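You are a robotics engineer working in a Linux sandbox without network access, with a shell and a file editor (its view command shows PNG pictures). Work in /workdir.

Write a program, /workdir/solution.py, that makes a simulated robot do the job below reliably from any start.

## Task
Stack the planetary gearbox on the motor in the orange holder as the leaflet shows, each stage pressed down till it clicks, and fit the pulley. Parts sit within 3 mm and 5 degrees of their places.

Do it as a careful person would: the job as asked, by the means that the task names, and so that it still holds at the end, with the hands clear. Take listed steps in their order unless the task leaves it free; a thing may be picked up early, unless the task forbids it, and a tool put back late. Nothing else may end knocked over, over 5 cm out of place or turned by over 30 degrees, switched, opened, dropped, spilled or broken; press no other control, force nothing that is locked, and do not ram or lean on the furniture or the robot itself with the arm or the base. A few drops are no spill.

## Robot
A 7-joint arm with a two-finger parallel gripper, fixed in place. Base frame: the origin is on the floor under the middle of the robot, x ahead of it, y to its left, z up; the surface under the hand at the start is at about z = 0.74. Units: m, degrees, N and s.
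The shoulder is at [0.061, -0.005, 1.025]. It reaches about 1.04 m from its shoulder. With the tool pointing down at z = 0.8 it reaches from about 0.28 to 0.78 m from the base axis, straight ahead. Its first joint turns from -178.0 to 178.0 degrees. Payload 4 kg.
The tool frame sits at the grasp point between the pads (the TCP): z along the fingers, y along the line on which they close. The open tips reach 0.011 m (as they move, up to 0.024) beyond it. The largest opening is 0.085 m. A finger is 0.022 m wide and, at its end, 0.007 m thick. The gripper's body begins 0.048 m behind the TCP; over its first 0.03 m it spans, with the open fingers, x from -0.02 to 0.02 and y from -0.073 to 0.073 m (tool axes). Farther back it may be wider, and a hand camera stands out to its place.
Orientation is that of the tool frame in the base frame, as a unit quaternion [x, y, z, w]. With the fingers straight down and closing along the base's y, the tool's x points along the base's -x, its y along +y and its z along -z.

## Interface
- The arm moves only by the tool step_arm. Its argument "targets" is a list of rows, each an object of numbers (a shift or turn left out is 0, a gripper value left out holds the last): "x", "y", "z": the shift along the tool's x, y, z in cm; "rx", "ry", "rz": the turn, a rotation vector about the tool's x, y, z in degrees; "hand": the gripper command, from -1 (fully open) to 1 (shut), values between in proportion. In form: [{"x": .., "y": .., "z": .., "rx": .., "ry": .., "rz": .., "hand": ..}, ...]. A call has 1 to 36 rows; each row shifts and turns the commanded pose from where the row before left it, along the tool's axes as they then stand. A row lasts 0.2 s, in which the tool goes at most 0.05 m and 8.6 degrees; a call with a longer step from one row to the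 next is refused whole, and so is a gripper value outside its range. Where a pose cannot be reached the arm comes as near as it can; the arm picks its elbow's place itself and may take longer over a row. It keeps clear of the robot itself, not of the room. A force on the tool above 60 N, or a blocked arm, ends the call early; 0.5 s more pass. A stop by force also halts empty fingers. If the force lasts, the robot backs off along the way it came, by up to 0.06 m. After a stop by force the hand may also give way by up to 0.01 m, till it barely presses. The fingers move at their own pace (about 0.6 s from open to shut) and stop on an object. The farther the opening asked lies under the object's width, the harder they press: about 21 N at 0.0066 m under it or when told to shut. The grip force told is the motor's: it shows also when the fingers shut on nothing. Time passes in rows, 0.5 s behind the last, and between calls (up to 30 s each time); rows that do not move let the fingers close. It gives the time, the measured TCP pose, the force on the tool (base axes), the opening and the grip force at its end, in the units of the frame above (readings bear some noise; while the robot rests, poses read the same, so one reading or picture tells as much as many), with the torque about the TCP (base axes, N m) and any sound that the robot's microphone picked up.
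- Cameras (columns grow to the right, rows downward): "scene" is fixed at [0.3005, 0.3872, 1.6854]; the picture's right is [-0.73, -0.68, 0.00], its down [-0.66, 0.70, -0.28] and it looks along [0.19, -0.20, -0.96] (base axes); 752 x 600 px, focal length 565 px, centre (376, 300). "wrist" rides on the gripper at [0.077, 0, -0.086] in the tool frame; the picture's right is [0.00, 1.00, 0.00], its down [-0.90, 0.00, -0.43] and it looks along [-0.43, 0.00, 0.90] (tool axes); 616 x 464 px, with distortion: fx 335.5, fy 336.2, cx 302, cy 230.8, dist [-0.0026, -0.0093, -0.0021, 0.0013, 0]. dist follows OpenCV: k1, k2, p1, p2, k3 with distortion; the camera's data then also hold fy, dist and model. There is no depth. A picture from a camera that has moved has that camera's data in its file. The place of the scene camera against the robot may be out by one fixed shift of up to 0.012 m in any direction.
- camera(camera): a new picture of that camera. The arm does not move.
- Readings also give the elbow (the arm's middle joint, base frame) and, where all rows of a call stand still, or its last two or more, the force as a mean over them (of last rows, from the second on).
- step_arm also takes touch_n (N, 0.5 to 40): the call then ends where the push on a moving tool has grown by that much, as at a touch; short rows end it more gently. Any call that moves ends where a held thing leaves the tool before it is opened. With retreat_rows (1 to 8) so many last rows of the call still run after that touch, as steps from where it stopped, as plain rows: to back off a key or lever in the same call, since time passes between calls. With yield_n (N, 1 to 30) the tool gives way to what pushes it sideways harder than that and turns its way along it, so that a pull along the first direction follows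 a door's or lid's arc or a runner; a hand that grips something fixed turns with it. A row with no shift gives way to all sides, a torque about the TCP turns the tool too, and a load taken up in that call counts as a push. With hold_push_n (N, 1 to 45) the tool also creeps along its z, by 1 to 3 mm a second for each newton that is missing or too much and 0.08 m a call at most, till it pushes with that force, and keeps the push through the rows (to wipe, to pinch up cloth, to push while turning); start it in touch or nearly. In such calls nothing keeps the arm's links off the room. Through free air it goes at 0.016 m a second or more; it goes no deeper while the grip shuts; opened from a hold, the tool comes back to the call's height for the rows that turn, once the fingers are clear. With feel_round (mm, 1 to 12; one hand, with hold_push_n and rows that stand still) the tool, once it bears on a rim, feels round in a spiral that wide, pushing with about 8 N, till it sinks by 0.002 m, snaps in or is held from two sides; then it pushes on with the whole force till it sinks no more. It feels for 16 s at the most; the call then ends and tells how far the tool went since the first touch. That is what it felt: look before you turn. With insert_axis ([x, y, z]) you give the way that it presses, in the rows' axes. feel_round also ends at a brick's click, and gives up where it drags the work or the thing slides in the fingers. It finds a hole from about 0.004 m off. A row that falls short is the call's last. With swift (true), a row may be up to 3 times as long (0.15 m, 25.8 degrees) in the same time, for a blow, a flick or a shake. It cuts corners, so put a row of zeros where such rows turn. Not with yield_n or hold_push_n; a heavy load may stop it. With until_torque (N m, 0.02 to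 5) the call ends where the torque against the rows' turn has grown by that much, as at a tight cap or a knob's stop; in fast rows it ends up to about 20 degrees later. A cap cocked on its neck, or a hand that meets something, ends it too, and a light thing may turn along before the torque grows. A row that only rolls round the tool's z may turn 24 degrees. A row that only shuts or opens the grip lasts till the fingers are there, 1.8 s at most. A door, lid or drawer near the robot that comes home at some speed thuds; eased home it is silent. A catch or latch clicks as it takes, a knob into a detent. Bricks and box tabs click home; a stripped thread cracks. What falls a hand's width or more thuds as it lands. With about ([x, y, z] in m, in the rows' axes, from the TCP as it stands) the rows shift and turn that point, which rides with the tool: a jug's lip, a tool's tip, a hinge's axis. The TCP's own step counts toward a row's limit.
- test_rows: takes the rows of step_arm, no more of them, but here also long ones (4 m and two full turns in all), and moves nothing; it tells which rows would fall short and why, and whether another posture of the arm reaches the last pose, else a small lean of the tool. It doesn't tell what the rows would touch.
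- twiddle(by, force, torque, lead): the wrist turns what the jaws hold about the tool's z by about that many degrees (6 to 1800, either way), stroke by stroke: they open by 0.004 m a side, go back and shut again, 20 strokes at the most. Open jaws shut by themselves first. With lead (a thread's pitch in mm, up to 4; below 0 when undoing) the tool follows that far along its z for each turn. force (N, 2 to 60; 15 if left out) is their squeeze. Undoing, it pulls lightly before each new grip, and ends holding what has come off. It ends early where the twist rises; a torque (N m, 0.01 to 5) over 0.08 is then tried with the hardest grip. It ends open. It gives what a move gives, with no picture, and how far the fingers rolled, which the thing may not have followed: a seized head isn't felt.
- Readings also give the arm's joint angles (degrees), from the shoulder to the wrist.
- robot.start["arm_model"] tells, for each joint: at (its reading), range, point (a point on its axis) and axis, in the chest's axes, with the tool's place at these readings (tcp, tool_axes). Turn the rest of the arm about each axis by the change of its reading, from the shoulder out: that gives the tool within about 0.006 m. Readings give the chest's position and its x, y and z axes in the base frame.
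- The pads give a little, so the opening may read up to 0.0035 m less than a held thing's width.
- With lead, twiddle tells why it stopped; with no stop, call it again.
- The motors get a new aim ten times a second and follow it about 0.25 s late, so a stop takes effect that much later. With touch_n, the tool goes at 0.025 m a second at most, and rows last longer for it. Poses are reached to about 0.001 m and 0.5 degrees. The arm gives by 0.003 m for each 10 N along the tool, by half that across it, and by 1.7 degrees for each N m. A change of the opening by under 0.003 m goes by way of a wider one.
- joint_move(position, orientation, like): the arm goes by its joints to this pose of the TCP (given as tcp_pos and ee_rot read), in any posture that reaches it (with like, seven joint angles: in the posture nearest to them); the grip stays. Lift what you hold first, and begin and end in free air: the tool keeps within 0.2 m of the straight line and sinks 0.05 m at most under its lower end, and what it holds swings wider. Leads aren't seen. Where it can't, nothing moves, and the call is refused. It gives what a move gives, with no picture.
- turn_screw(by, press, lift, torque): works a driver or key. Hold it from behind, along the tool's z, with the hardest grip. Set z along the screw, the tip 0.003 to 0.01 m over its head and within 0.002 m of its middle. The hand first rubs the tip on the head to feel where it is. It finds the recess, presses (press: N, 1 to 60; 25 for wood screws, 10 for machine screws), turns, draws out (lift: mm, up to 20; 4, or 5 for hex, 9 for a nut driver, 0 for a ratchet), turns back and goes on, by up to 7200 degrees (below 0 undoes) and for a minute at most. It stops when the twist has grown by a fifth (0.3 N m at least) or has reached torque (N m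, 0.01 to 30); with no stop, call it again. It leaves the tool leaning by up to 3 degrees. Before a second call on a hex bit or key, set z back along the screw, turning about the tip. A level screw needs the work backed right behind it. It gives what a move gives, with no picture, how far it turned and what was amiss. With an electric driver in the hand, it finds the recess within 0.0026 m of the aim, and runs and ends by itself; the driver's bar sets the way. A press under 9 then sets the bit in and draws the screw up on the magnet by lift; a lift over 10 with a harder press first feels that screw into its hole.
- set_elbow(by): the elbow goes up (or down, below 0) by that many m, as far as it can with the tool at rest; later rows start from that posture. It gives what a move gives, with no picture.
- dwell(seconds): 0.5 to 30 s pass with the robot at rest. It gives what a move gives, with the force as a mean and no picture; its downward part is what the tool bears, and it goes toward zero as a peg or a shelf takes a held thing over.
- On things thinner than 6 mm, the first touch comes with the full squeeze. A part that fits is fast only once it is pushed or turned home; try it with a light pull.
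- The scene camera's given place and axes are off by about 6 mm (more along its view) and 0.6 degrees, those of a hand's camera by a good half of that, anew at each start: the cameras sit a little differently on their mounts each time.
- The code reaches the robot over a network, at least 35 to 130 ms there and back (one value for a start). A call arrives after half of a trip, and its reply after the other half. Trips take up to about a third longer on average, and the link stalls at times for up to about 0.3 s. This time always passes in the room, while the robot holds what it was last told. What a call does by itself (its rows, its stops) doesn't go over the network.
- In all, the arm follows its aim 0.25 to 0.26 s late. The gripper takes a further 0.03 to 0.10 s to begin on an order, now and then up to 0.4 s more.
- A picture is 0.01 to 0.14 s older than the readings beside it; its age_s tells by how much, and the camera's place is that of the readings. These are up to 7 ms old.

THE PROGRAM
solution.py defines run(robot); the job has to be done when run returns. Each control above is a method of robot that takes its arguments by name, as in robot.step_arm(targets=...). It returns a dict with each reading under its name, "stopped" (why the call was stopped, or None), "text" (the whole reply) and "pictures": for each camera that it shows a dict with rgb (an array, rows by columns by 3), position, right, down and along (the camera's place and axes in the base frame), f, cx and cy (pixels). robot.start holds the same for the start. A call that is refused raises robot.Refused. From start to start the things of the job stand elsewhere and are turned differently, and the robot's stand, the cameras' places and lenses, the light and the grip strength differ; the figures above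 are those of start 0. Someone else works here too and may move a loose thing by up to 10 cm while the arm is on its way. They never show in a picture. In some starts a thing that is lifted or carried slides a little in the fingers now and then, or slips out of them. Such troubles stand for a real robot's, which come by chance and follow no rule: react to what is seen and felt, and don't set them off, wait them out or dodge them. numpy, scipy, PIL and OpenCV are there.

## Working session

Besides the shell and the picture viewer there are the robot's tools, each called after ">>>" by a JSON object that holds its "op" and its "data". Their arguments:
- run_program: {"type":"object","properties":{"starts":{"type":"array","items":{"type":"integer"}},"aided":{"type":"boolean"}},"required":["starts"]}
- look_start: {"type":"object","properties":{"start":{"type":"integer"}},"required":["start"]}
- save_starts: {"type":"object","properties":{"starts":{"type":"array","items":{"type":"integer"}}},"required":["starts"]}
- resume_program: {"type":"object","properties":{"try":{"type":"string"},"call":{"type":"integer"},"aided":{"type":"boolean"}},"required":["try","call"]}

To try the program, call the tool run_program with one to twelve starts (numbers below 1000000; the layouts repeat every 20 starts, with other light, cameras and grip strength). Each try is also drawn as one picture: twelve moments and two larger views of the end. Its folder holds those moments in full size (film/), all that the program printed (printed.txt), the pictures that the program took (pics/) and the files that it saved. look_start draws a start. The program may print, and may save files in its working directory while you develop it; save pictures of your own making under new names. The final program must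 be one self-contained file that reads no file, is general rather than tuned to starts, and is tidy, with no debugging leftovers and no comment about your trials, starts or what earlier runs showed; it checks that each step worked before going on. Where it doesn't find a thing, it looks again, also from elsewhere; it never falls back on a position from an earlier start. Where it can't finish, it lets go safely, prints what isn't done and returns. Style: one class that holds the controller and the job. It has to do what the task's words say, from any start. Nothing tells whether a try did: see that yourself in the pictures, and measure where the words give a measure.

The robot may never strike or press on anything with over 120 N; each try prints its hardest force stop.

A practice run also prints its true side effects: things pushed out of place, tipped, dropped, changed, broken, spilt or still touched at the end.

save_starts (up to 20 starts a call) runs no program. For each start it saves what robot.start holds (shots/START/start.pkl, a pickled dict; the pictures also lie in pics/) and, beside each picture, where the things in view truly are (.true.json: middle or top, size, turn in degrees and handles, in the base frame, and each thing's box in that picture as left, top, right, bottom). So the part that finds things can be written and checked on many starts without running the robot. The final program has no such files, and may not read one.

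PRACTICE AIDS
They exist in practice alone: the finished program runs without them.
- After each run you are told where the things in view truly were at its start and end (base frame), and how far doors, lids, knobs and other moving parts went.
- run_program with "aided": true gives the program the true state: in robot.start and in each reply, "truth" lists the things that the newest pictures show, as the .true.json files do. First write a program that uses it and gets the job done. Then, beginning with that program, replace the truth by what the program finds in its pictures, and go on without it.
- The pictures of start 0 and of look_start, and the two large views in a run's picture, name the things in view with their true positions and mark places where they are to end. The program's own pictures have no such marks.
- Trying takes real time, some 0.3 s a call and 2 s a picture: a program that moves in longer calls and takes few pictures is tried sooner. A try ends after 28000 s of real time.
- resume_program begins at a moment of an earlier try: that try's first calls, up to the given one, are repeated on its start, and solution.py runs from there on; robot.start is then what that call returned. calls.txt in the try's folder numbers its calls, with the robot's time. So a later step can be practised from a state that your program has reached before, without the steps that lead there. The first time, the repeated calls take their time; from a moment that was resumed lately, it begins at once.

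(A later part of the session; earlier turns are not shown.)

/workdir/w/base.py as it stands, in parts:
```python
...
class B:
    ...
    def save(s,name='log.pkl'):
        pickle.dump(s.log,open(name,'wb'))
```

>>> {"op": "run_program", "data": {"starts": [6], "aided": true}}

```text
start 6: the program ran to its end; ended at 62 s after 86 calls; force stops 0; side effects: none; picture: runs/003_start6/film.png
truly, at the start (base frame, m): toothed pulley middle [0.119, -0.554, 0.749], turned -158.0 degrees; blue gear stage middle [0.415, -0.545, 0.753], turned -12.0 degrees; red gear stage middle [0.168, -0.463, 0.753], turned -74.0 degrees; output stage middle [0.041, -0.509, 0.764], turned -24.0 degrees; arm motor middle [0.21, -0.56, 0.785], turned -180.0 degrees; green gear stage middle [0.335, -0.475, 0.753], turned 172.0 degrees
truly, at the end (base frame, m): toothed pulley middle [0.119, -0.554, 0.749], turned -158.0 degrees; blue gear stage middle [0.415, -0.545, 0.753], turned -12.0 degrees; red gear stage middle [0.168, -0.463, 0.753], turned -74.0 degrees; output stage middle [0.041, -0.509, 0.764], turned -24.0 degrees; arm motor middle [0.21, -0.56, 0.785], turned -180.0 degrees; planetary gearbox leaflet middle [0.16, -0.734, 0.873], turned -177.0 degrees; green gear stage middle [0.335, -0.475, 0.753], turned 172.0 degrees; cordless driver middle [0.137, -0.983, 0.768], turned 0.0 degrees
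F [0.0, 0.4, 0.1] w 0.0852
go [ 0.1402 -0.5752  0.86  ] err mm [-0.41 -0.59 -0.6 ] rot [ 0.11 -0.04 -0.13] None [-50.0, 68.2, 83.1, 73.4, -67.2, 90.0, -103.0] t 41.2 [] F [0.3, -0.1, 0.3] w 0.0852
go [ 0.1398 -0.5758  0.96  ] err mm [-0.6 -0.6 -1.3] rot [-0.24 -0.27  0.11] None [-51.9, 60.9, 86.4, 64.6, -62.3, 99.1, -107.3] t 43.1 [] F [-0.5, 0.0, -0.3] w 0.0852
go [ 0.168 -0.463  0.96 ] err mm [ 1.   3.2 -0.4] rot [-0.24 -0.08 -0.16] None [-33.5, 60.9, 100.9, 90.4, -60.7, 99.2, -141.0] t 45.0 [] F [1.3, 0.5, 0.4] w 0.0852
go [ 0.168 -0.463  0.86 ] err mm [-0.2 -0.1 -2.1] rot [0.24 0.24 0.  ] None [-34.1, 69.4, 94.3, 97.9, -68.8, 91.3, -137.0] t 46.2 [] F [-0.1, -0.1, -0.4] w 0.0852
go [ 0.168 -0.493  0.86 ] err mm [-0.5 -0.7 -0.2] rot [0.41 0.24 0.  ] None [-37.6, 69.7, 92.5, 91.2, -69.3, 92.1, -140.4] t 47.0 [] F [0.5, -0.3, -0.1] w 0.0852
go [ 0.168 -0.463  0.96 ] err mm [0.2 0.9 3. ] rot [-0.64 -0.35  0.23] None [-33.1, 55.6, 94.6, 90.2, -56.2, 93.4, -98.9] t 48.8 [] F [-0.1, 0.3, -0.4] w 0.0852
go [ 0.168 -0.463  0.86 ] err mm [ 1.  -0.3 -2.6] rot [ 0.21 -0.09  0.08] None [-34.3, 64.6, 88.2, 97.9, -64.9, 85.3, -94.3] t 50.2 [] F [0.3, -0.6, 0.2] w 0.0852
go [ 0.1892 -0.4842  0.86  ] err mm [-0.11 -0.69  0.9 ] rot [ 0.21 -0.09  0.08] None [-35.0, 65.2, 87.1, 92.1, -65.2, 86.8, -99.3] t 51.1 [] F [0.2, -0.4, -0.5] w 0.0852
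go [ 0.1891 -0.4849  0.96  ] err mm [-0.1  3.2  0.2] rot [-0.49  0.32  0.  ] None [-34.0, 57.6, 93.2, 84.8, -57.8, 95.1, -103.5] t 52.4 [] F [0.6, 0.6, 0.1] w 0.0852
go [ 0.041 -0.509  0.96 ] err mm [0.3 1.  0.2] rot [ 0.32 -0.   -0.16] None [-52.9, 60.8, 96.3, 82.1, -61.4, 99.5, -131.1] t 54.9 [] F [-1.0, -0.7, 0.4] w 0.0852
go [ 0.041 -0.509  0.86 ] err mm [-0.2 -2.8 -0.1] rot [-0.08 -0.24 -0.16] None [-52.6, 68.8, 91.0, 90.3, -69.0, 90.9, -126.9] t 56.1 [] F [-0.2, -0.9, 0.5] w 0.0852
go [ 0.041 -0.539  0.86 ] err mm [-1.   1.7  0.6] rot [ 0.08 -0.08 -0.16] None [-55.0, 69.3, 89.5, 84.3, -69.5, 91.6, -130.6] t 56.9 [] F [-0.4, 0.3, -0.7] w 0.0852
go [ 0.041 -0.509  0.96 ] err mm [ 4.  -1.2  1.5] rot [-0.02  0.26  0.33] None [-52.3, 56.6, 90.2, 81.9, -56.7, 94.4, -89.1] t 58.6 [] F [0.2, -0.1, -0.4] w 0.0852
go [ 0.041 -0.509  0.86 ] err mm [-1.5  0.2 -0.8] rot [-0.13 -0.32 -0.18] None [-52.9, 64.4, 85.1, 91.0, -64.6, 85.3, -83.5] t 59.9 [] F [-0.2, 0.8, 0.5] w 0.0852
go [ 0.0622 -0.5302  0.86  ] err mm [-0.71  1.21 -0.1 ] rot [0.04 0.11 0.33] None [-52.2, 65.3, 84.2, 86.2, -64.7, 86.3, -88.3] t 61.4 [] F [-0.3, 0.0, -0.3] w 0.0852
```

```bash
cd /workdir && ls -la runs/003_start6 runs/003_start6/* | head -40; head -c 7000 runs/003_start6/printed.txt; head -20 runs/003_start6/calls.txt
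```

```text
-rw-r--r-- 1 agent agent     1532 Jan  1  1970 runs/003_start6/calls.txt
-rw-r--r-- 1 agent agent  1469736 Jan  1  1970 runs/003_start6/film.png
-rw-r--r-- 1 agent agent 35721627 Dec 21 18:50 runs/003_start6/log.pkl
-rw-r--r-- 1 agent agent     9304 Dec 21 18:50 runs/003_start6/printed.txt
-rw-r--r-- 1 agent agent     2932 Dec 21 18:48 runs/003_start6/solution.py

runs/003_start6:
total 36360
drwxr-xr-x 4 agent agent     4096 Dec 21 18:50 .
drwxr-xr-x 4 agent agent     4096 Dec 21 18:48 ..
-rw-r--r-- 1 agent agent     1532 Jan  1  1970 calls.txt
drwxr-xr-x 2 agent agent     4096 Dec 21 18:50 film
-rw-r--r-- 1 agent agent  1469736 Jan  1  1970 film.png
-rw-r--r-- 1 agent agent 35721627 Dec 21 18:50 log.pkl
drwxr-xr-x 2 agent agent     4096 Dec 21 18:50 pics
-rw-r--r-- 1 agent agent     9304 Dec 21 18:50 printed.txt
-rw-r--r-- 1 agent agent     2932 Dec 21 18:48 solution.py

runs/003_start6/film:
total 3016
drwxr-xr-x 2 agent agent   4096 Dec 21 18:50 .
drwxr-xr-x 4 agent agent   4096 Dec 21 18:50 ..
-rw-r--r-- 1 agent agent 278392 Jan  1  1970 00_0s.png
-rw-r--r-- 1 agent agent 250713 Jan  1  1970 01_5s.png
-rw-r--r-- 1 agent agent 251652 Jan  1  1970 02_11s.png
-rw-r--r-- 1 agent agent 248943 Jan  1  1970 03_21s.png
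-rw-r--r-- 1 agent agent 247260 Jan  1  1970 04_26s.png
-rw-r--r-- 1 agent agent 250064 Jan  1  1970 05_32s.png
-rw-r--r-- 1 agent agent 250624 Jan  1  1970 06_37s.png
-rw-r--r-- 1 agent agent 250017 Jan  1  1970 07_43s.png
-rw-r--r-- 1 agent agent 244358 Jan  1  1970 08_49s.png
-rw-r--r-- 1 agent agent 253791 Jan  1  1970 09_60s.png
-rw-r--r-- 1 agent agent 262277 Jan  1  1970 10_62s.png
-rw-r--r-- 1 agent agent 266059 Jan  1  1970 11_62s.png

runs/003_start6/pics:
total 15772
drwxr-xr-x 2 agent agent   4096 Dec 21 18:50 .
drwxr-xr-x 4 agent agent   4096 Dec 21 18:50 ..
-rw-r--r-- 1 agent agent    199 Jan  1  1970 000_scene.json
/workdir/runs/003_start6 ['.link', 'solution.py', 'printed.txt', 'pics']
[{'name': 'toothed pulley', 'centre': [0.119, -0.554, 0.749], 'size': [0.042, 0.041, 0.018], 'yaw': -158.0, 'tilt': 0, 'foot_top_z': [0.74, 0.758]}, {'name': 'blue gear stage', 'centre': [0.415, -0.545, 0.753], 'size': [0.05, 0.05, 0.027], 'yaw': -12.0, 'tilt': 0, 'foot_top_z': [0.74, 0.767]}, {'name': 'red gear stage', 'centre': [0.168, -0.463, 0.753], 'size': [0.05, 0.05, 0.027], 'yaw': -74.0, 'tilt': 0, 'foot_top_z': [0.74, 0.767]}, {'name': 'output stage', 'centre': [0.041, -0.509, 0.764], 'size': [0.05, 0.05, 0.048], 'yaw': -24.0, 'tilt': 0, 'foot_top_z': [0.74, 0.788]}, {'name': 'arm motor', 'centre': [0.21, -0.56, 0.785], 'size': [0.06, 0.06, 0.083], 'yaw': -180.0, 'tilt': 0, 'foot_top_z': [0.744, 0.827]}, {'name': 'green gear stage', 'centre': [0.335, -0.475, 0.753], 'size': [0.05, 0.05, 0.027], 'yaw': 172.0, 'tilt': 0, 'foot_top_z': [0.74, 0.767]}]
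['Refused', '__class__', '__delattr__', '__dict__', '__dir__', '__doc__', '__eq__', '__firstlineno__', '__format__', '__ge__', '__getattr__', '__getattribute__', '__getstate__', '__gt__', '__hash__', '__init__', '__init_subclass__', '__le__', '__lt__', '__module__', '__ne__', '__new__', '__reduce__', '__reduce_ex__', '__repr__', '__setattr__', '__sizeof__', '__static_attributes__', '__str__', '__subclasshook__', '__weakref__', '_answer', '_n', 'start']
go [ 0.21 -0.56  1.06] err mm [1.3 2.6 1.1] rot [0. 0. 0.] None [-73.0, 38.7, 4.8, 48.1, -3.0, 93.3, -103.4] t 2.5 [] F [-0.4, -0.4, 0.4] w 0.0852
taken
dict_keys(['stopped', 'text', 'taken', 'truth', 'pictures'])
go [ 0.2113 -0.5574  1.0611] err mm [-0.1  0.  -0.2] rot [0. 0. 0.] None [-73.0, 38.7, 4.8, 48.1, -3.0, 93.3, -103.4] t 3.5 [] F [0.2, -0.1, -0.4] w 0.0852
t: 3.5
tcp_pos: [0.2112, -0.5574, 1.0609]
ee_rot: [0.0, 1.0, 0.0, 0.0]
force: [0.2, -0.1, -0.4]
mean force: [-0.06, -0.19, 0.03]
wrist_torque: [0.0, -0.04, 0.03]
width: 0.0852
finger_force: 0.0
joint angles: [-73.0, 38.7, 4.8, 48.1, -3.0, 93.3, -103.4]
elbow: [0.1333, -0.2549, 1.3506]
joints allow a turn about the tool's z of: [80.0, -300.0]
chest position: [0.0001, -0.0001, 1.0247]
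chest axes: [[1.0, 0.0, 0.0], [0.0, 1.0, 0.0], [0.0, 0.0, 1.0]]
go [ 0.21 -0.56  0.96] err mm [-2.7 -2.1 -1.5] rot [ 0.11 -0.    0.  ] None [-72.7, 40.9, 5.6, 62.8, -3.8, 76.5, -102.1] t 5.4 [] F [-1.0, -0.6, -0.1] w 0.0852
go [ 0.21 -0.56  0.88] err mm [ 0.2 -0.9 -0.7] rot [ 0.11 -0.    0.  ] None [-72.9, 44.8, 4.4, 70.6, -3.5, 64.8, -102.5] t 6.5 [] F [-0.5, 0.1, -0.2] w 0.0852
go [ 0.25 -0.56  0.88] err mm [ 1.8 -0.5 -1.2] rot [0. 0. 0.] None [-68.8, 46.4, 5.0, 67.5, -3.9, 66.3, -106.2] t 7.5 [] F [-0.7, -0.2, 0.6] w 0.0852
go [ 0.21 -0.56  0.96] err mm [-1.1  1.5  0.8] rot [-0.62  0.01 -0.03] None [-67.3, 40.2, 16.0, 64.7, -10.5, 75.9, -143.0] t 9.3 [] F [-0.2, -0.4, -0.7] w 0.0852
go [ 0.21 -0.56  0.88] err mm [-0.4  0.6  1.7] rot [0.26 0.02 0.08] None [-67.9, 44.9, 14.4, 70.7, -11.2, 66.0, -142.1] t 10.5 [] F [-0.2, 0.4, 0.4] w 0.0852
go [ 0.2383 -0.5883  0.88  ] err mm [ 0.62 -0.62 -1.5 ] rot [0.51 0.04 0.08] None [-66.7, 50.2, 14.8, 60.4, -12.0, 71.2, -144.6] t 11.6 [] F [-0.6, -0.8, 0.3] w 0.0852
go [ 0.21 -0.56  0.96] err mm [-0.9  1.7 -1.2] rot [-0.41 -0.08 -0.16] None [-54.2, 44.6, 44.9, 65.5, -30.2, 80.5, -175.4] t 13.7 [] F [-0.7, 1.1, 0.3] w 0.0852
go [ 0.21 -0.56  0.88] err mm [ 1.2 -3.   2.3] rot [-0.24 -0.08 -0.16] None [-54.3, 49.5, 43.1, 71.2, -33.3, 71.4, -172.8] t 14.7 [] F [-0.4, 0.0, 0.0] w 0.0852
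go [ 0.21 -0.6   0.88] err mm [0.4 1.3 1.3] rot [0.41 0.08 0.16] None [-58.4, 54.2, 42.4, 60.4, -34.1, 76.9, -174.3] t 15.5 [] F [-0.6, 0.6, 0.4] w 0.0852
go [ 0.21 -0.56  0.96] err mm [ -0.4 -23.  -45.5] rot [ 0.06  0.15 26.04] None [-47.9, 78.1, 110.2, 63.1, -87.9, 113.2, -175.4] t 17.4 [] F [-0.8, 0.2, -0.5] w 0.0852
go [ 0.21 -0.56  0.88] err mm [  0.9 -21.9  32.7] rot [ 0.11  0.04 26.04] None [-48.1, 79.3, 112.3, 63.3, -90.0, 114.7, -175.3] t 18.2 [] F [-1.3, 0.5, 0.5] w 0.0852
go [ 0.1817 -0.5883  0.88  ] err mm [29.08  7.98 31.8 ] rot [ 0.11  0.04 26.04] None [-47.9, 79.4, 112.3, 63.9, -89.9, 114.7, -175.0] t 19.0 [] F [0.4, 0.2, -0.1] w 0.0852
go [ 0.21 -0.56  0.96] err mm [  0.8 -20.3 -48.3] rot [ 0.12  0.   71.04] None [-47.9, 79.4, 112.3, 63.8, -89.9, 114.7, -175.1] t 19.8 [] F [-0.3, 0.4, 0.9] w 0.0852
go [ 0.21 -0.56  0.88] err mm [  0.8 -20.3  31.7] rot [ 0.12  0.   71.04] None [-47.9, 79.4, 112.3, 63.8, -89.9, 114.7, -175.1] t 20.6 [] F [0.5, 0.1, -0.2] w 0.0852
go [ 0.17 -0.56  0.88] err mm [ 40.8 -20.3  31.7] rot [ 0.12  0.   71.04] None [-47.9, 79.4, 112.3, 63.8, -89.9, 114.7, -175.1] t 21.4 [] F [-0.2, 0.0, 0.2] w 0.0852
go [ 0.2108 -0.5803  0.96  ] err mm [ -0.9   0.  -35.6] rot [0. 0. 0.] None [-48.9, 79.7, 115.7, 62.7, -92.2, 117.5, -175.5] t 22.3 [] F [0.4, 0.7, 0.5] w 0.0852
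go [ 0.415 -0.545  0.96 ] err mm [-172.3  -26.6  -29.6] rot [  0.08   0.08 -15.53] None [-45.8, 78.9, 115.4, 61.9, -91.8, 117.6, -175.7] t 23.3 [] F [-0.1, -0.7, 0.6] w 0.0852
go [ 0.415 -0.545  0.86 ] err mm [-128.5  -21.    51.2] rot [ -1.14   0.65 -10.39] None [-41.9, 82.3, 118.3, 62.3, -96.1, 117.4, -175.7] t 25.2 [] F [0.1, 0.2, 0.3] w 0.0852
go [ 0.415 -0.575  0.86 ] err mm [-115.7    9.    46. ] rot [-1.22  0.41 -8.67] None [-39.9, 79.3, 110.8, 61.6, -90.0, 112.1, -175.2] t 26.2 [] F [-0.5, -0.2, 0.3] w 0.0852
go [ 0.415 -0.545  0.96 ] err mm [-0.6  0.2  0.3] rot [-0.11  0.04  0.08] None [-37.6, 66.6, 88.3, 40.5, -73.0, 106.5, -144.7] t 28.2 [] F [-0.1, -0.2, 0.2] w 0.0852
go [ 0.415 -0.545  0.86 ] err mm [ 1.6  1.1 -1.3] rot [ 0.32 -0.13 -0.03] None [-33.5, 74.1, 87.0, 52.1, -75.7, 97.6, -139.0] t 29.4 [] F [0.0, 0.7, 0.9] w 0.0852
go [ 0.4362 -0.5662  0.86  ] err mm [-0.01  1.61 -0.4 ] rot [ 0.04  0.11 -0.03] None [-37.9, 74.8, 85.3, 40.7, -76.5, 98.6, -146.1] t 30.3 [] F [0.3, 0.3, 0.6] w 0.0852
go [ 0.4362 -0.5646  0.96  ] err mm [ 2.4 -0.6  2.3] rot [-0.09 -0.21  0.  ] None [-45.2, 67.8, 84.7, 22.4, -76.5, 108.5, -156.3] t 32.3 [] F [-0.1, -0.2, -0.7] w 0.0852
go [ 0.119 -0.554  0.96 ] err mm [-0.3 -2.  -1. ] rot [-0.   -0.32 -0.16] None [-50.7, 62.5, 92.7, 70.5, -64.9, 101.3, -145.9] t 34.5 [] F [-0.1, 0.9, 0.5] w 0.0852
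go [ 0.119 -0.554  0.86 ] err mm [-3.1  0.3  1.4] rot [-0.16  0.32 -0.08] None [-48.8, 70.1, 89.3, 79.9, -70.2, 92.4, -141.1] t 36.5 [] F [-0.5, 0.1, 0.0] w 0.0852
go [ 0.119 -0.584  0.86 ] err mm [ 1.4  1.4 -0.3] rot [ 0.16 -0.    0.  ] None [-52.3, 70.9, 87.3, 71.9, -70.8, 93.6, -145.7] t 37.3 [] F [-0.3, -0.2, 1.4] w 0.0852
go [ 0.119 -0.554  0.96 ] err mm [-1.2 -0.3  0.1] rot [-0.26 -0.02  0.08] None [-50.5, 59.4, 87.7, 71.0, -60.4, 97.5, -102.0] t 39.1 [] F [-0.1, -0.9, 0.2] w 0.0852
go [ 0.119 -0.554  0.86 ] err mm [-0.5  0.8  0.1] rot [ 0.39  0.34 -0.03] None [-49.3, 66.8, 83.4, 79.2, -65.5, 88.5, -98.3] t 40.3 [] F [0.0, 0.4, 0.1] w 0.0852
go [ 0.1402 -0.5752  0.86  ] err mm [-0.41 -0.59 -0.6 ] rot [ 0.11 -0.04 -0.13] None [-50.0, 68.2, 83.1, 73.4, -67.2, 90.0, -103.0] t 41.2 [] F [0.3, -0.1, 0.3] w 0.08521 2.5 s step_arm
2 2.6 s camera
3 3.5 s step_arm
4 5.4 s step_arm
5 5.4 s camera
6 6.5 s step_arm
7 6.6 s camera
8 7.5 s step_arm
9 7.5 s camera
10 9.3 s step_arm
11 9.3 s camera
12 10.5 s step_arm
13 10.5 s camera
14 11.6 s step_arm
15 11.7 s camera
16 13.7 s step_arm
17 13.7 s camera
18 14.7 s step_arm
19 14.7 s camera
20 15.5 s step_arm
```

View /workdir/runs/003_start6/film.png

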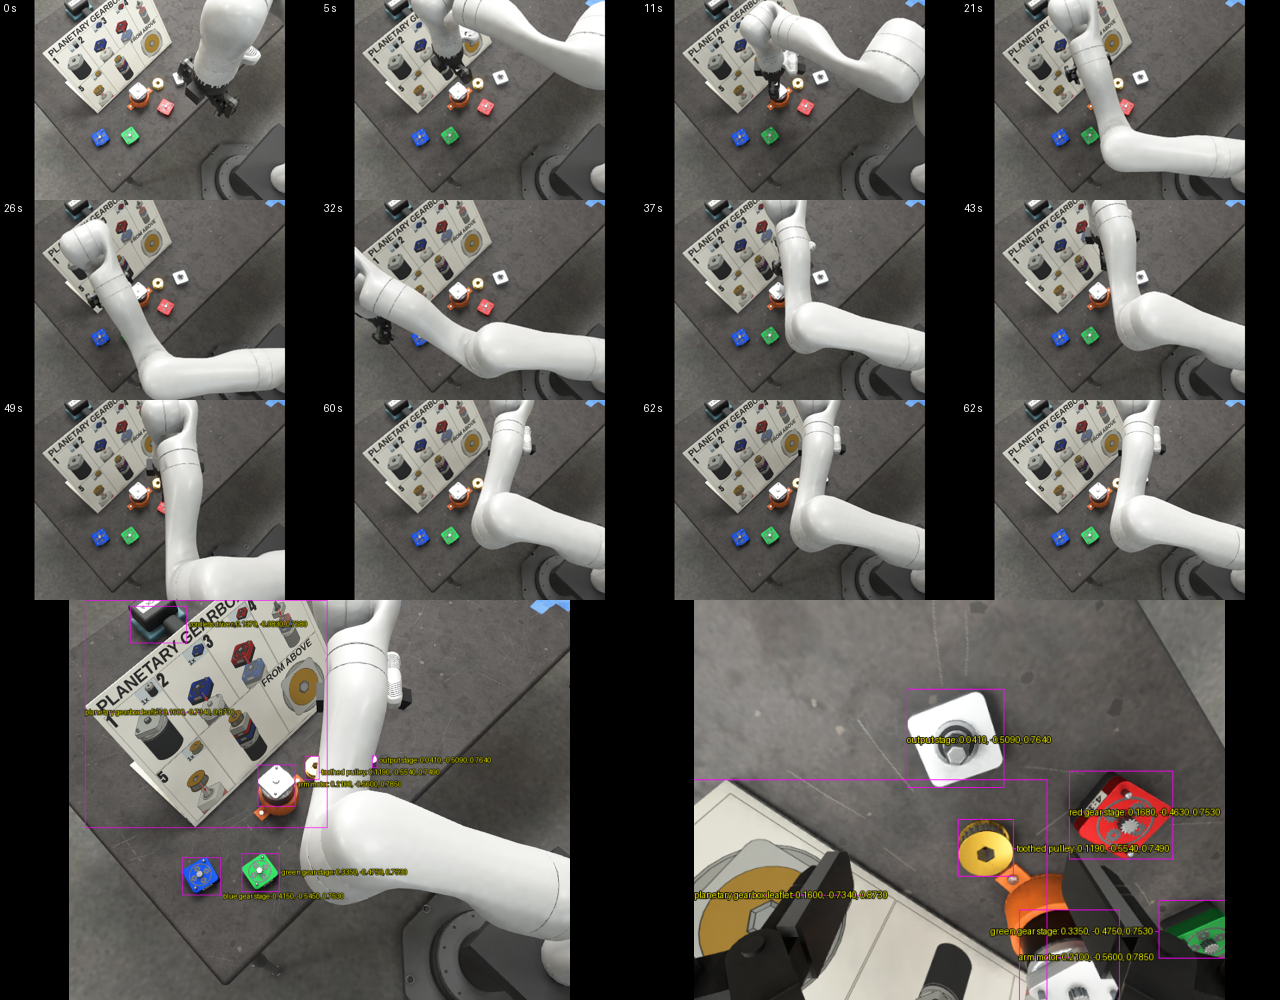

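```bash
cd /workdir && cat > w/mont.py <<'E'
import pickle, sys, numpy as np, cv2
L=pickle.load(open(sys.argv[1],'rb'))
idx=[int(a) for a in sys.argv[2].split(',')] if len(sys.argv)>2 else range(len(L))
cols=int(sys.argv[3]) if len(sys.argv)>3 else 3
ims=[]
for i in idx:
    tag,r=L[i]
    p=r['pictures'] if 'pictures' in r else {'w':r}
    p=list(p.values())[0]
    im=cv2.resize(p['rgb'][:,:,::-1],(616,464)).copy()
    cv2.putText(im,f'{i} {tag}',(5,20),0,0.6,(0,255,255),2); ims.append(im)
while len(ims)%cols: ims.append(ims[0]*0)
cv2.imwrite('w/z.png',np.vstack([np.hstack(ims[i:i+cols]) for i in range(0,len(ims),cols)]))
E
python3 w/mont.py runs/003_start6/log.pkl 0,1,2,3,5,6,8,9,20
```

```text
(no output)
```

View /workdir/w/z.png

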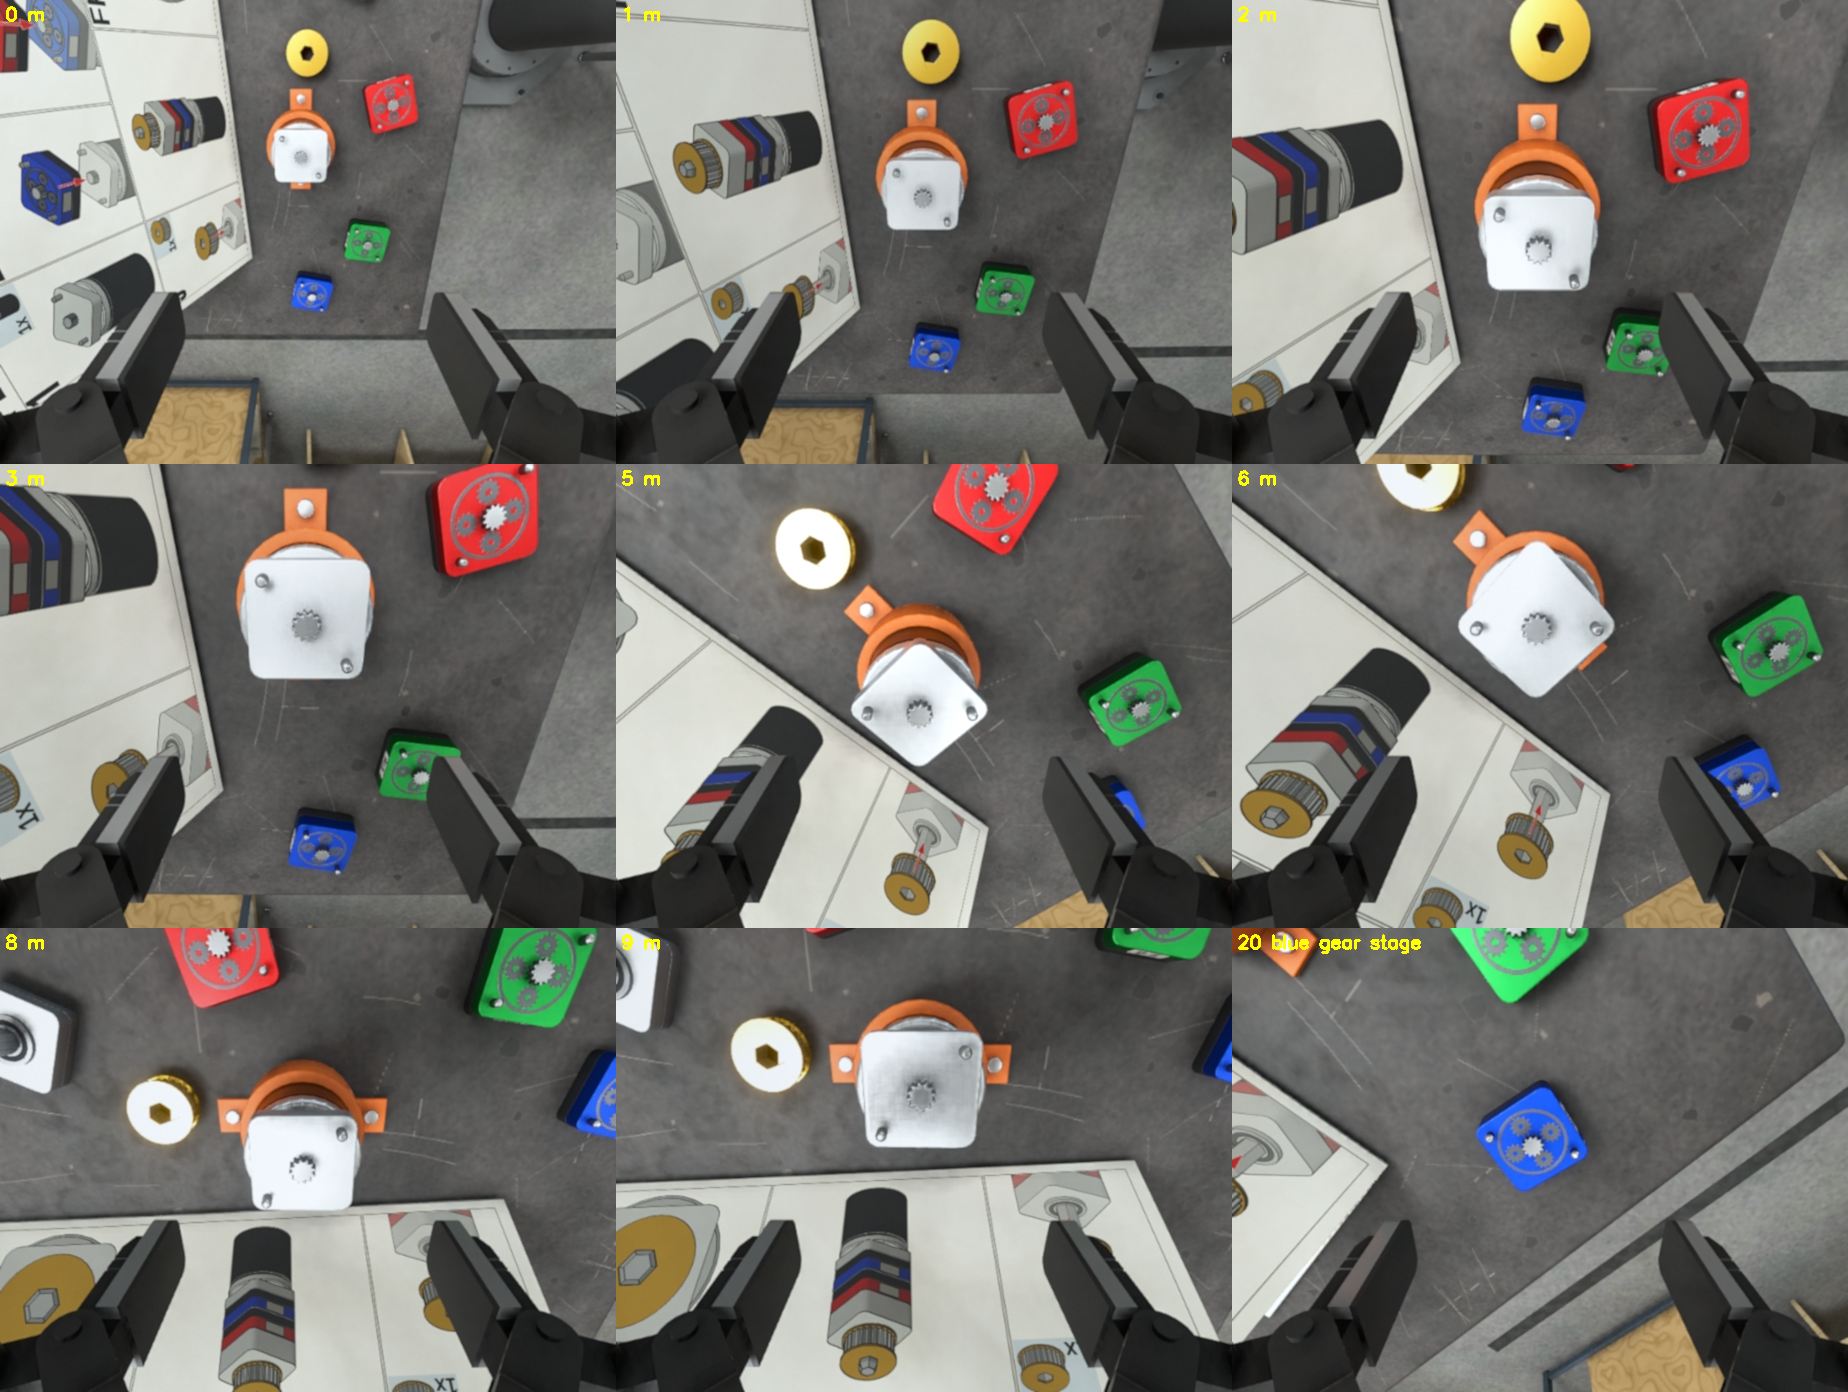

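```bash
cd /workdir && cat > w/crop.py <<'E'
import pickle, sys, numpy as np, cv2
L=pickle.load(open('runs/003_start6/log.pkl','rb'))
ims=[]
for i,name in [(3,'arm motor'),(2,'arm motor'),(29,'red gear stage'),(30,'red gear stage'),(32,'red gear stage'),(35,'output stage'),(36,'output stage'),(38,'output stage'),(39,'output stage'),(23,'toothed pulley'),(26,'toothed pulley'),(27,'toothed pulley')]:
    tag,r=L[i]; p=r['pictures']['wrist']
    t=[x for x in r['truth'] if x['name']==name][0]
    c=np.array(t['centre']); c[2]=t['foot_top_z'][1]-0.01
    d=c-p['position']; u=p['cx']+p['f']*d@p['right']/(d@p['along']); v=p['cy']+p['fy']*d@p['down']/(d@p['along'])
    s=p['f']*0.045/(d@p['along']); k=230/s
    M=np.array([[k,0,230-k*u],[0,k,230-k*v]])
    ims.append(cv2.warpAffine(p['rgb'][:,:,::-1],M,(460,460),flags=cv2.INTER_CUBIC))
cv2.imwrite('w/z.png',np.vstack([np.hstack(ims[i:i+4]) for i in range(0,len(ims),4)]))
print(L[3][1]['truth'])
E
python3 w/crop.py
```

```text
[{'name': 'toothed pulley', 'centre': [0.119, -0.554, 0.749], 'size': [0.042, 0.041, 0.018], 'yaw': -158.0, 'tilt': 0, 'foot_top_z': [0.74, 0.758]}, {'name': 'blue gear stage', 'centre': [0.415, -0.545, 0.753], 'size': [0.05, 0.05, 0.027], 'yaw': -12.0, 'tilt': 0, 'foot_top_z': [0.74, 0.767]}, {'name': 'red gear stage', 'centre': [0.168, -0.463, 0.753], 'size': [0.05, 0.05, 0.027], 'yaw': -74.0, 'tilt': 0, 'foot_top_z': [0.74, 0.767]}, {'name': 'output stage', 'centre': [0.041, -0.509, 0.764], 'size': [0.05, 0.05, 0.048], 'yaw': -24.0, 'tilt': 0, 'foot_top_z': [0.74, 0.788]}, {'name': 'arm motor', 'centre': [0.21, -0.56, 0.785], 'size': [0.06, 0.06, 0.083], 'yaw': -180.0, 'tilt': 0, 'foot_top_z': [0.744, 0.827]}, {'name': 'green gear stage', 'centre': [0.335, -0.475, 0.753], 'size': [0.05, 0.05, 0.027], 'yaw':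 172.0, 'tilt': 0, 'foot_top_z': [0.74, 0.767]}, {'name': 'planetary gearbox leaflet', 'centre': [0.16, -0.734, 0.873], 'size': [0.42, 0.193, 0.265], 'yaw': -177.0, 'tilt': 0, 'foot_top_z': [0.74, 1.005]}, {'name': 'cordless driver', 'centre': [0.137, -0.983, 0.768], 'size': [0.145, 0.223, 0.056], 'yaw': 0.0, 'tilt': 0, 'foot_top_z': [0.74, 0.796]}]
```

View /workdir/w/z.png

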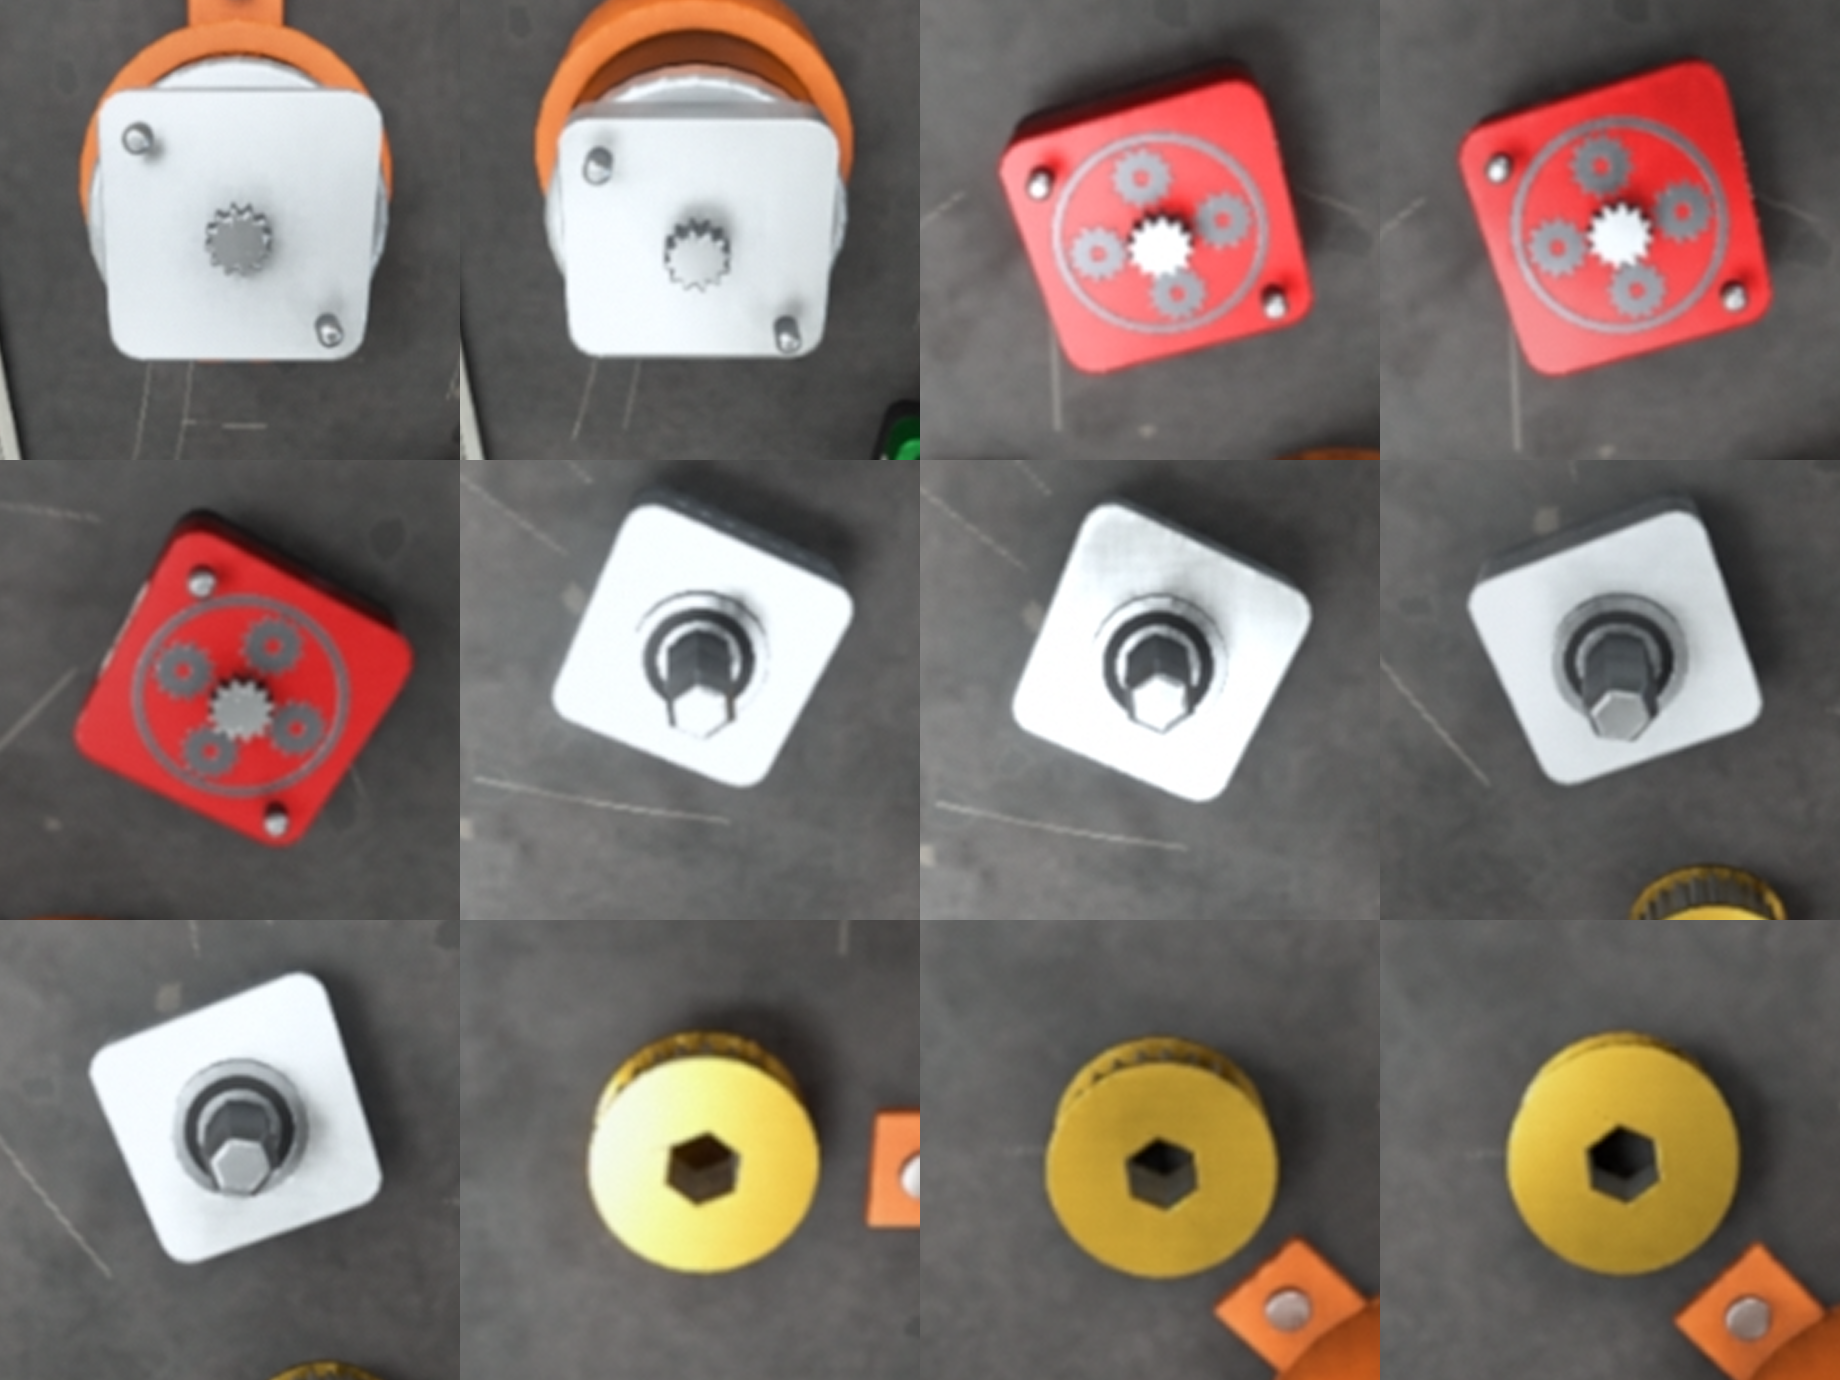

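```bash
cd /workdir && cat > w/ba0.py <<'E'
import pickle, sys, numpy as np, cv2
from scipy.spatial.transform import Rotation as Rot
from scipy.optimize import least_squares
from scipy.ndimage import map_coordinates
L=pickle.load(open('runs/003_start6/log.pkl','rb'))
def cam(p,d):
    R=np.column_stack([p['right'],p['down'],p['along']]); u,_,v=np.linalg.svd(R); R=u@v
    return R@Rot.from_rotvec(d[3:6]).as_matrix(), p['position']+R@d[:3]
def proj(p,d,X):
    R,c=cam(p,d); Y=(X-c)@R; x=Y[...,0]/Y[...,2]; y=Y[...,1]/Y[...,2]
    k1,k2,p1,p2,k3=p['dist']; r=x*x+y*y; g=1+k1*r+k2*r*r
    return np.stack([p['cx']+p['f']*(x*g+2*p1*x*y+p2*(r+2*x*x)),p['cy']+p['fy']*(y*g+p1*(r+2*y*y)+2*p2*x*y)],-1)
def rz(a): return Rot.from_rotvec([0,0,a]).as_matrix()
def rect(p,d,pose,half=0.035,n=420):
    g=np.linspace(-half,half,n); X=np.stack([*np.meshgrid(g,-g),np.zeros((n,n))],-1)@rz(pose[3]).T+pose[:3]
    uv=proj(p,d,X).astype(np.float32); return cv2.remap(p['rgb'],uv[...,0],uv[...,1],cv2.INTER_CUBIC)
t=np.linspace(-0.018,0.018,19)
P=[];N=[]
for k in range(4):
    R=rz(k*np.pi/2); P.append(np.stack([t*0+0.025,t,t*0],1)@R.T); N.append(np.tile(R[:,0],(len(t),1)))
P=np.vstack(P);N=np.vstack(N)
objs={'arm motor':(0.820,range(0,11)),'red gear stage':(0.760,range(28,34)),'output stage':(0.760,range(34,40)),'blue gear stage':(0.76,range(19,22))}
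T={x['name']:x for x in L[3][1]['truth']}
x=np.r_[np.zeros(7),np.concatenate([[*T[n]['centre'][:2],z,np.radians(T[n]['yaw'])] for n,(z,_) in objs.items()])]
x0=x.copy()
for it,rng in enumerate([14,10,6,4,3,2,2]):
    obs=[]
    for k,(n,(z,ids)) in enumerate(objs.items()):
        pose=x[7+4*k:11+4*k]
        for i in ids:
            p=L[i][1]['pictures']['wrist']; X=P@rz(pose[3]).T+pose[:3]; Nw=N@rz(pose[3]).T
            uv=proj(p,x,X); tan=proj(p,x,X+np.cross([0,0,1],Nw)*1e-4)-uv; nn=np.stack([tan[:,1],-tan[:,0]],1); nn/=np.linalg.norm(nn,axis=1)[:,None]
            nn*=np.sign(((proj(p,x,X+Nw*1e-4)-uv)*nn).sum(1))[:,None]
            s=np.arange(-rng-1,rng+1.01,0.25); q=uv[:,None]+s[None,:,None]*nn[:,None]
            im=cv2.GaussianBlur(p['rgb'].astype(np.float32),(0,0),0.6)
            f=im.max(2)
            pr=map_coordinates(f,[q[...,1],q[...,0]],order=3,mode='nearest')
            g=pr[:,:-4]-pr[:,4:]; ss=s[2:-2]; j=g.argmax(1).clip(1,len(ss)-2); a=np.arange(len(j))
            den=g[a,j-1]-2*g[a,j]+g[a,j+1]; off=ss[j]+0.25*np.clip(0.5*(g[a,j-1]-g[a,j+1])/np.where(den<0,den,-1),-1,1)
            back=((cam(p,x)[1]-X)*Nw).sum(1)
            ok=(g[a,j]>15)&((back<0)|(back>0.02))
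            obs.append((k,i,p,P[ok],N[ok],(uv+off[:,None]*nn)[ok],nn[ok]))
    def res(x,split=False):
        out=[]
        for k,i,p,Pp,Nn,uv,nn in obs:
            pose=x[7+4*k:11+4*k]
            out.append(((proj(p,x,Pp@rz(pose[3]).T+pose[:3])-uv)*nn).sum(1)+x[6])
        if split: return out
        return np.concatenate(out+[x[:3]/0.004*.3,x[3:6]/0.006*.3,[(x[9]-0.82)/0.0001]])
    x=least_squares(res,x,loss='cauchy',f_scale=max(0.3,rng/6),x_scale=0.001).x
    print(it,np.round(x[:3]*1000,2),np.round(np.degrees(x[3:6]),3),x[6],np.median(np.abs(res(x))))
for k,n in enumerate(objs): print(n,np.round(x[7+4*k:10+4*k],5),np.degrees(x[10+4*k]),T[n]['centre'],T[n]['yaw'])
for o,r in zip(obs,res(x,True)):
    k,i,p,Pp,Nn,uv,nn=o
    print(k,i,[ (round(float(np.median(r[m])),2) if m.sum() else None) for m in [Nn[:,0]>.5,Nn[:,0]<-.5,Nn[:,1]>.5,Nn[:,1]<-.5]])
np.save('w/x0.npy',x)
ims=[]
for k,i,dz in [(0,3,0),(0,9,0),(1,30,0),(1,33,0),(2,36,0),(2,39,0),(2,39,0.028),(3,21,0)]:
    pose=x[7+4*k:11+4*k].copy(); pose[2]+=dz
    ims.append(rect(L[i][1]['pictures']['wrist'],x,pose)[:,:,::-1])
cv2.imwrite('w/z.png',np.vstack([np.hstack(ims[i:i+4]) for i in range(0,len(ims),4)]))
E
time python3 w/ba0.py
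```

```text
0 [-1.3   0.09  5.16] [0.286 0.085 0.265] 0.28698856218499774 0.2785459386264018
1 [-1.35  0.27  4.79] [0.296 0.094 0.255] 0.23265134090350867 0.24834239967044372
2 [-1.36  0.32  4.5 ] [0.292 0.092 0.256] 0.19724464843383052 0.22087312288729938
3 [-1.4   0.35  4.47] [0.292 0.1   0.238] 0.16191699075157287 0.19644202588258752
4 [-1.41  0.38  4.41] [0.293 0.109 0.206] 0.15744872520654227 0.1812571456583875
5 [-1.38  0.43  4.42] [0.298 0.1   0.214] 0.14167548053061751 0.1628434519125429
6 [-1.38  0.43  4.42] [0.298 0.101 0.212] 0.1417270182323059 0.16331598566584998
arm motor [ 0.21094 -0.55979  0.82   ] -180.425704002275 [0.21, -0.56, 0.785] -180.0
red gear stage [ 0.16886 -0.46244  0.75985] -74.2383465795047 [0.168, -0.463, 0.753] -74.0
output stage [ 0.04174 -0.50854  0.76023] -24.66491300137801 [0.041, -0.509, 0.764] -24.0
blue gear stage [ 0.41617 -0.54438  0.75969] -12.16349391948342 [0.415, -0.545, 0.753] -12.0
0 0 [0.19, 0.16, -0.36, 0.09]
0 1 [-0.09, 0.12, -0.2, -0.06]
0 2 [0.49, 0.04, -0.43, 0.09]
0 3 [None, 0.25, 0.31, -0.86]
0 4 [0.49, -0.06, -0.46, 0.14]
0 5 [0.16, 0.08, -0.08, -0.38]
0 6 [0.5, -0.27, -0.55, 0.08]
0 7 [-0.04, -0.17, -0.41, -0.05]
0 8 [-0.16, 0.45, 0.38, -0.12]
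0 9 [-0.11, 1.0, 0.27, None]
0 10 [-0.03, 0.28, -0.04, -0.07]
1 28 [-0.03, 0.43, -0.07, 0.01]
1 29 [-0.02, 0.59, 0.02, -0.02]
1 30 [0.43, None, 0.01, 0.07]
1 31 [0.15, -0.13, -0.02, None]
1 32 [-0.03, 0.29, -0.26, None]
1 33 [0.32, None, 0.02, -0.2]
2 34 [-0.01, None, -0.33, -0.02]
2 35 [-0.06, None, -0.34, 0.0]
2 36 [0.11, 0.45, None, -0.3]
2 37 [0.11, -0.03, 0.1, -0.47]
2 38 [0.39, -0.09, -0.11, -0.03]
2 39 [-0.33, None, -0.12, -0.14]
3 19 [-0.04, 0.11, None, 0.08]
3 20 [0.4, 0.02, None, -0.03]
3 21 [-0.07, None, -0.17, -0.4]
real	0m22.090s
user	0m25.692s
sys	0m1.115s
```

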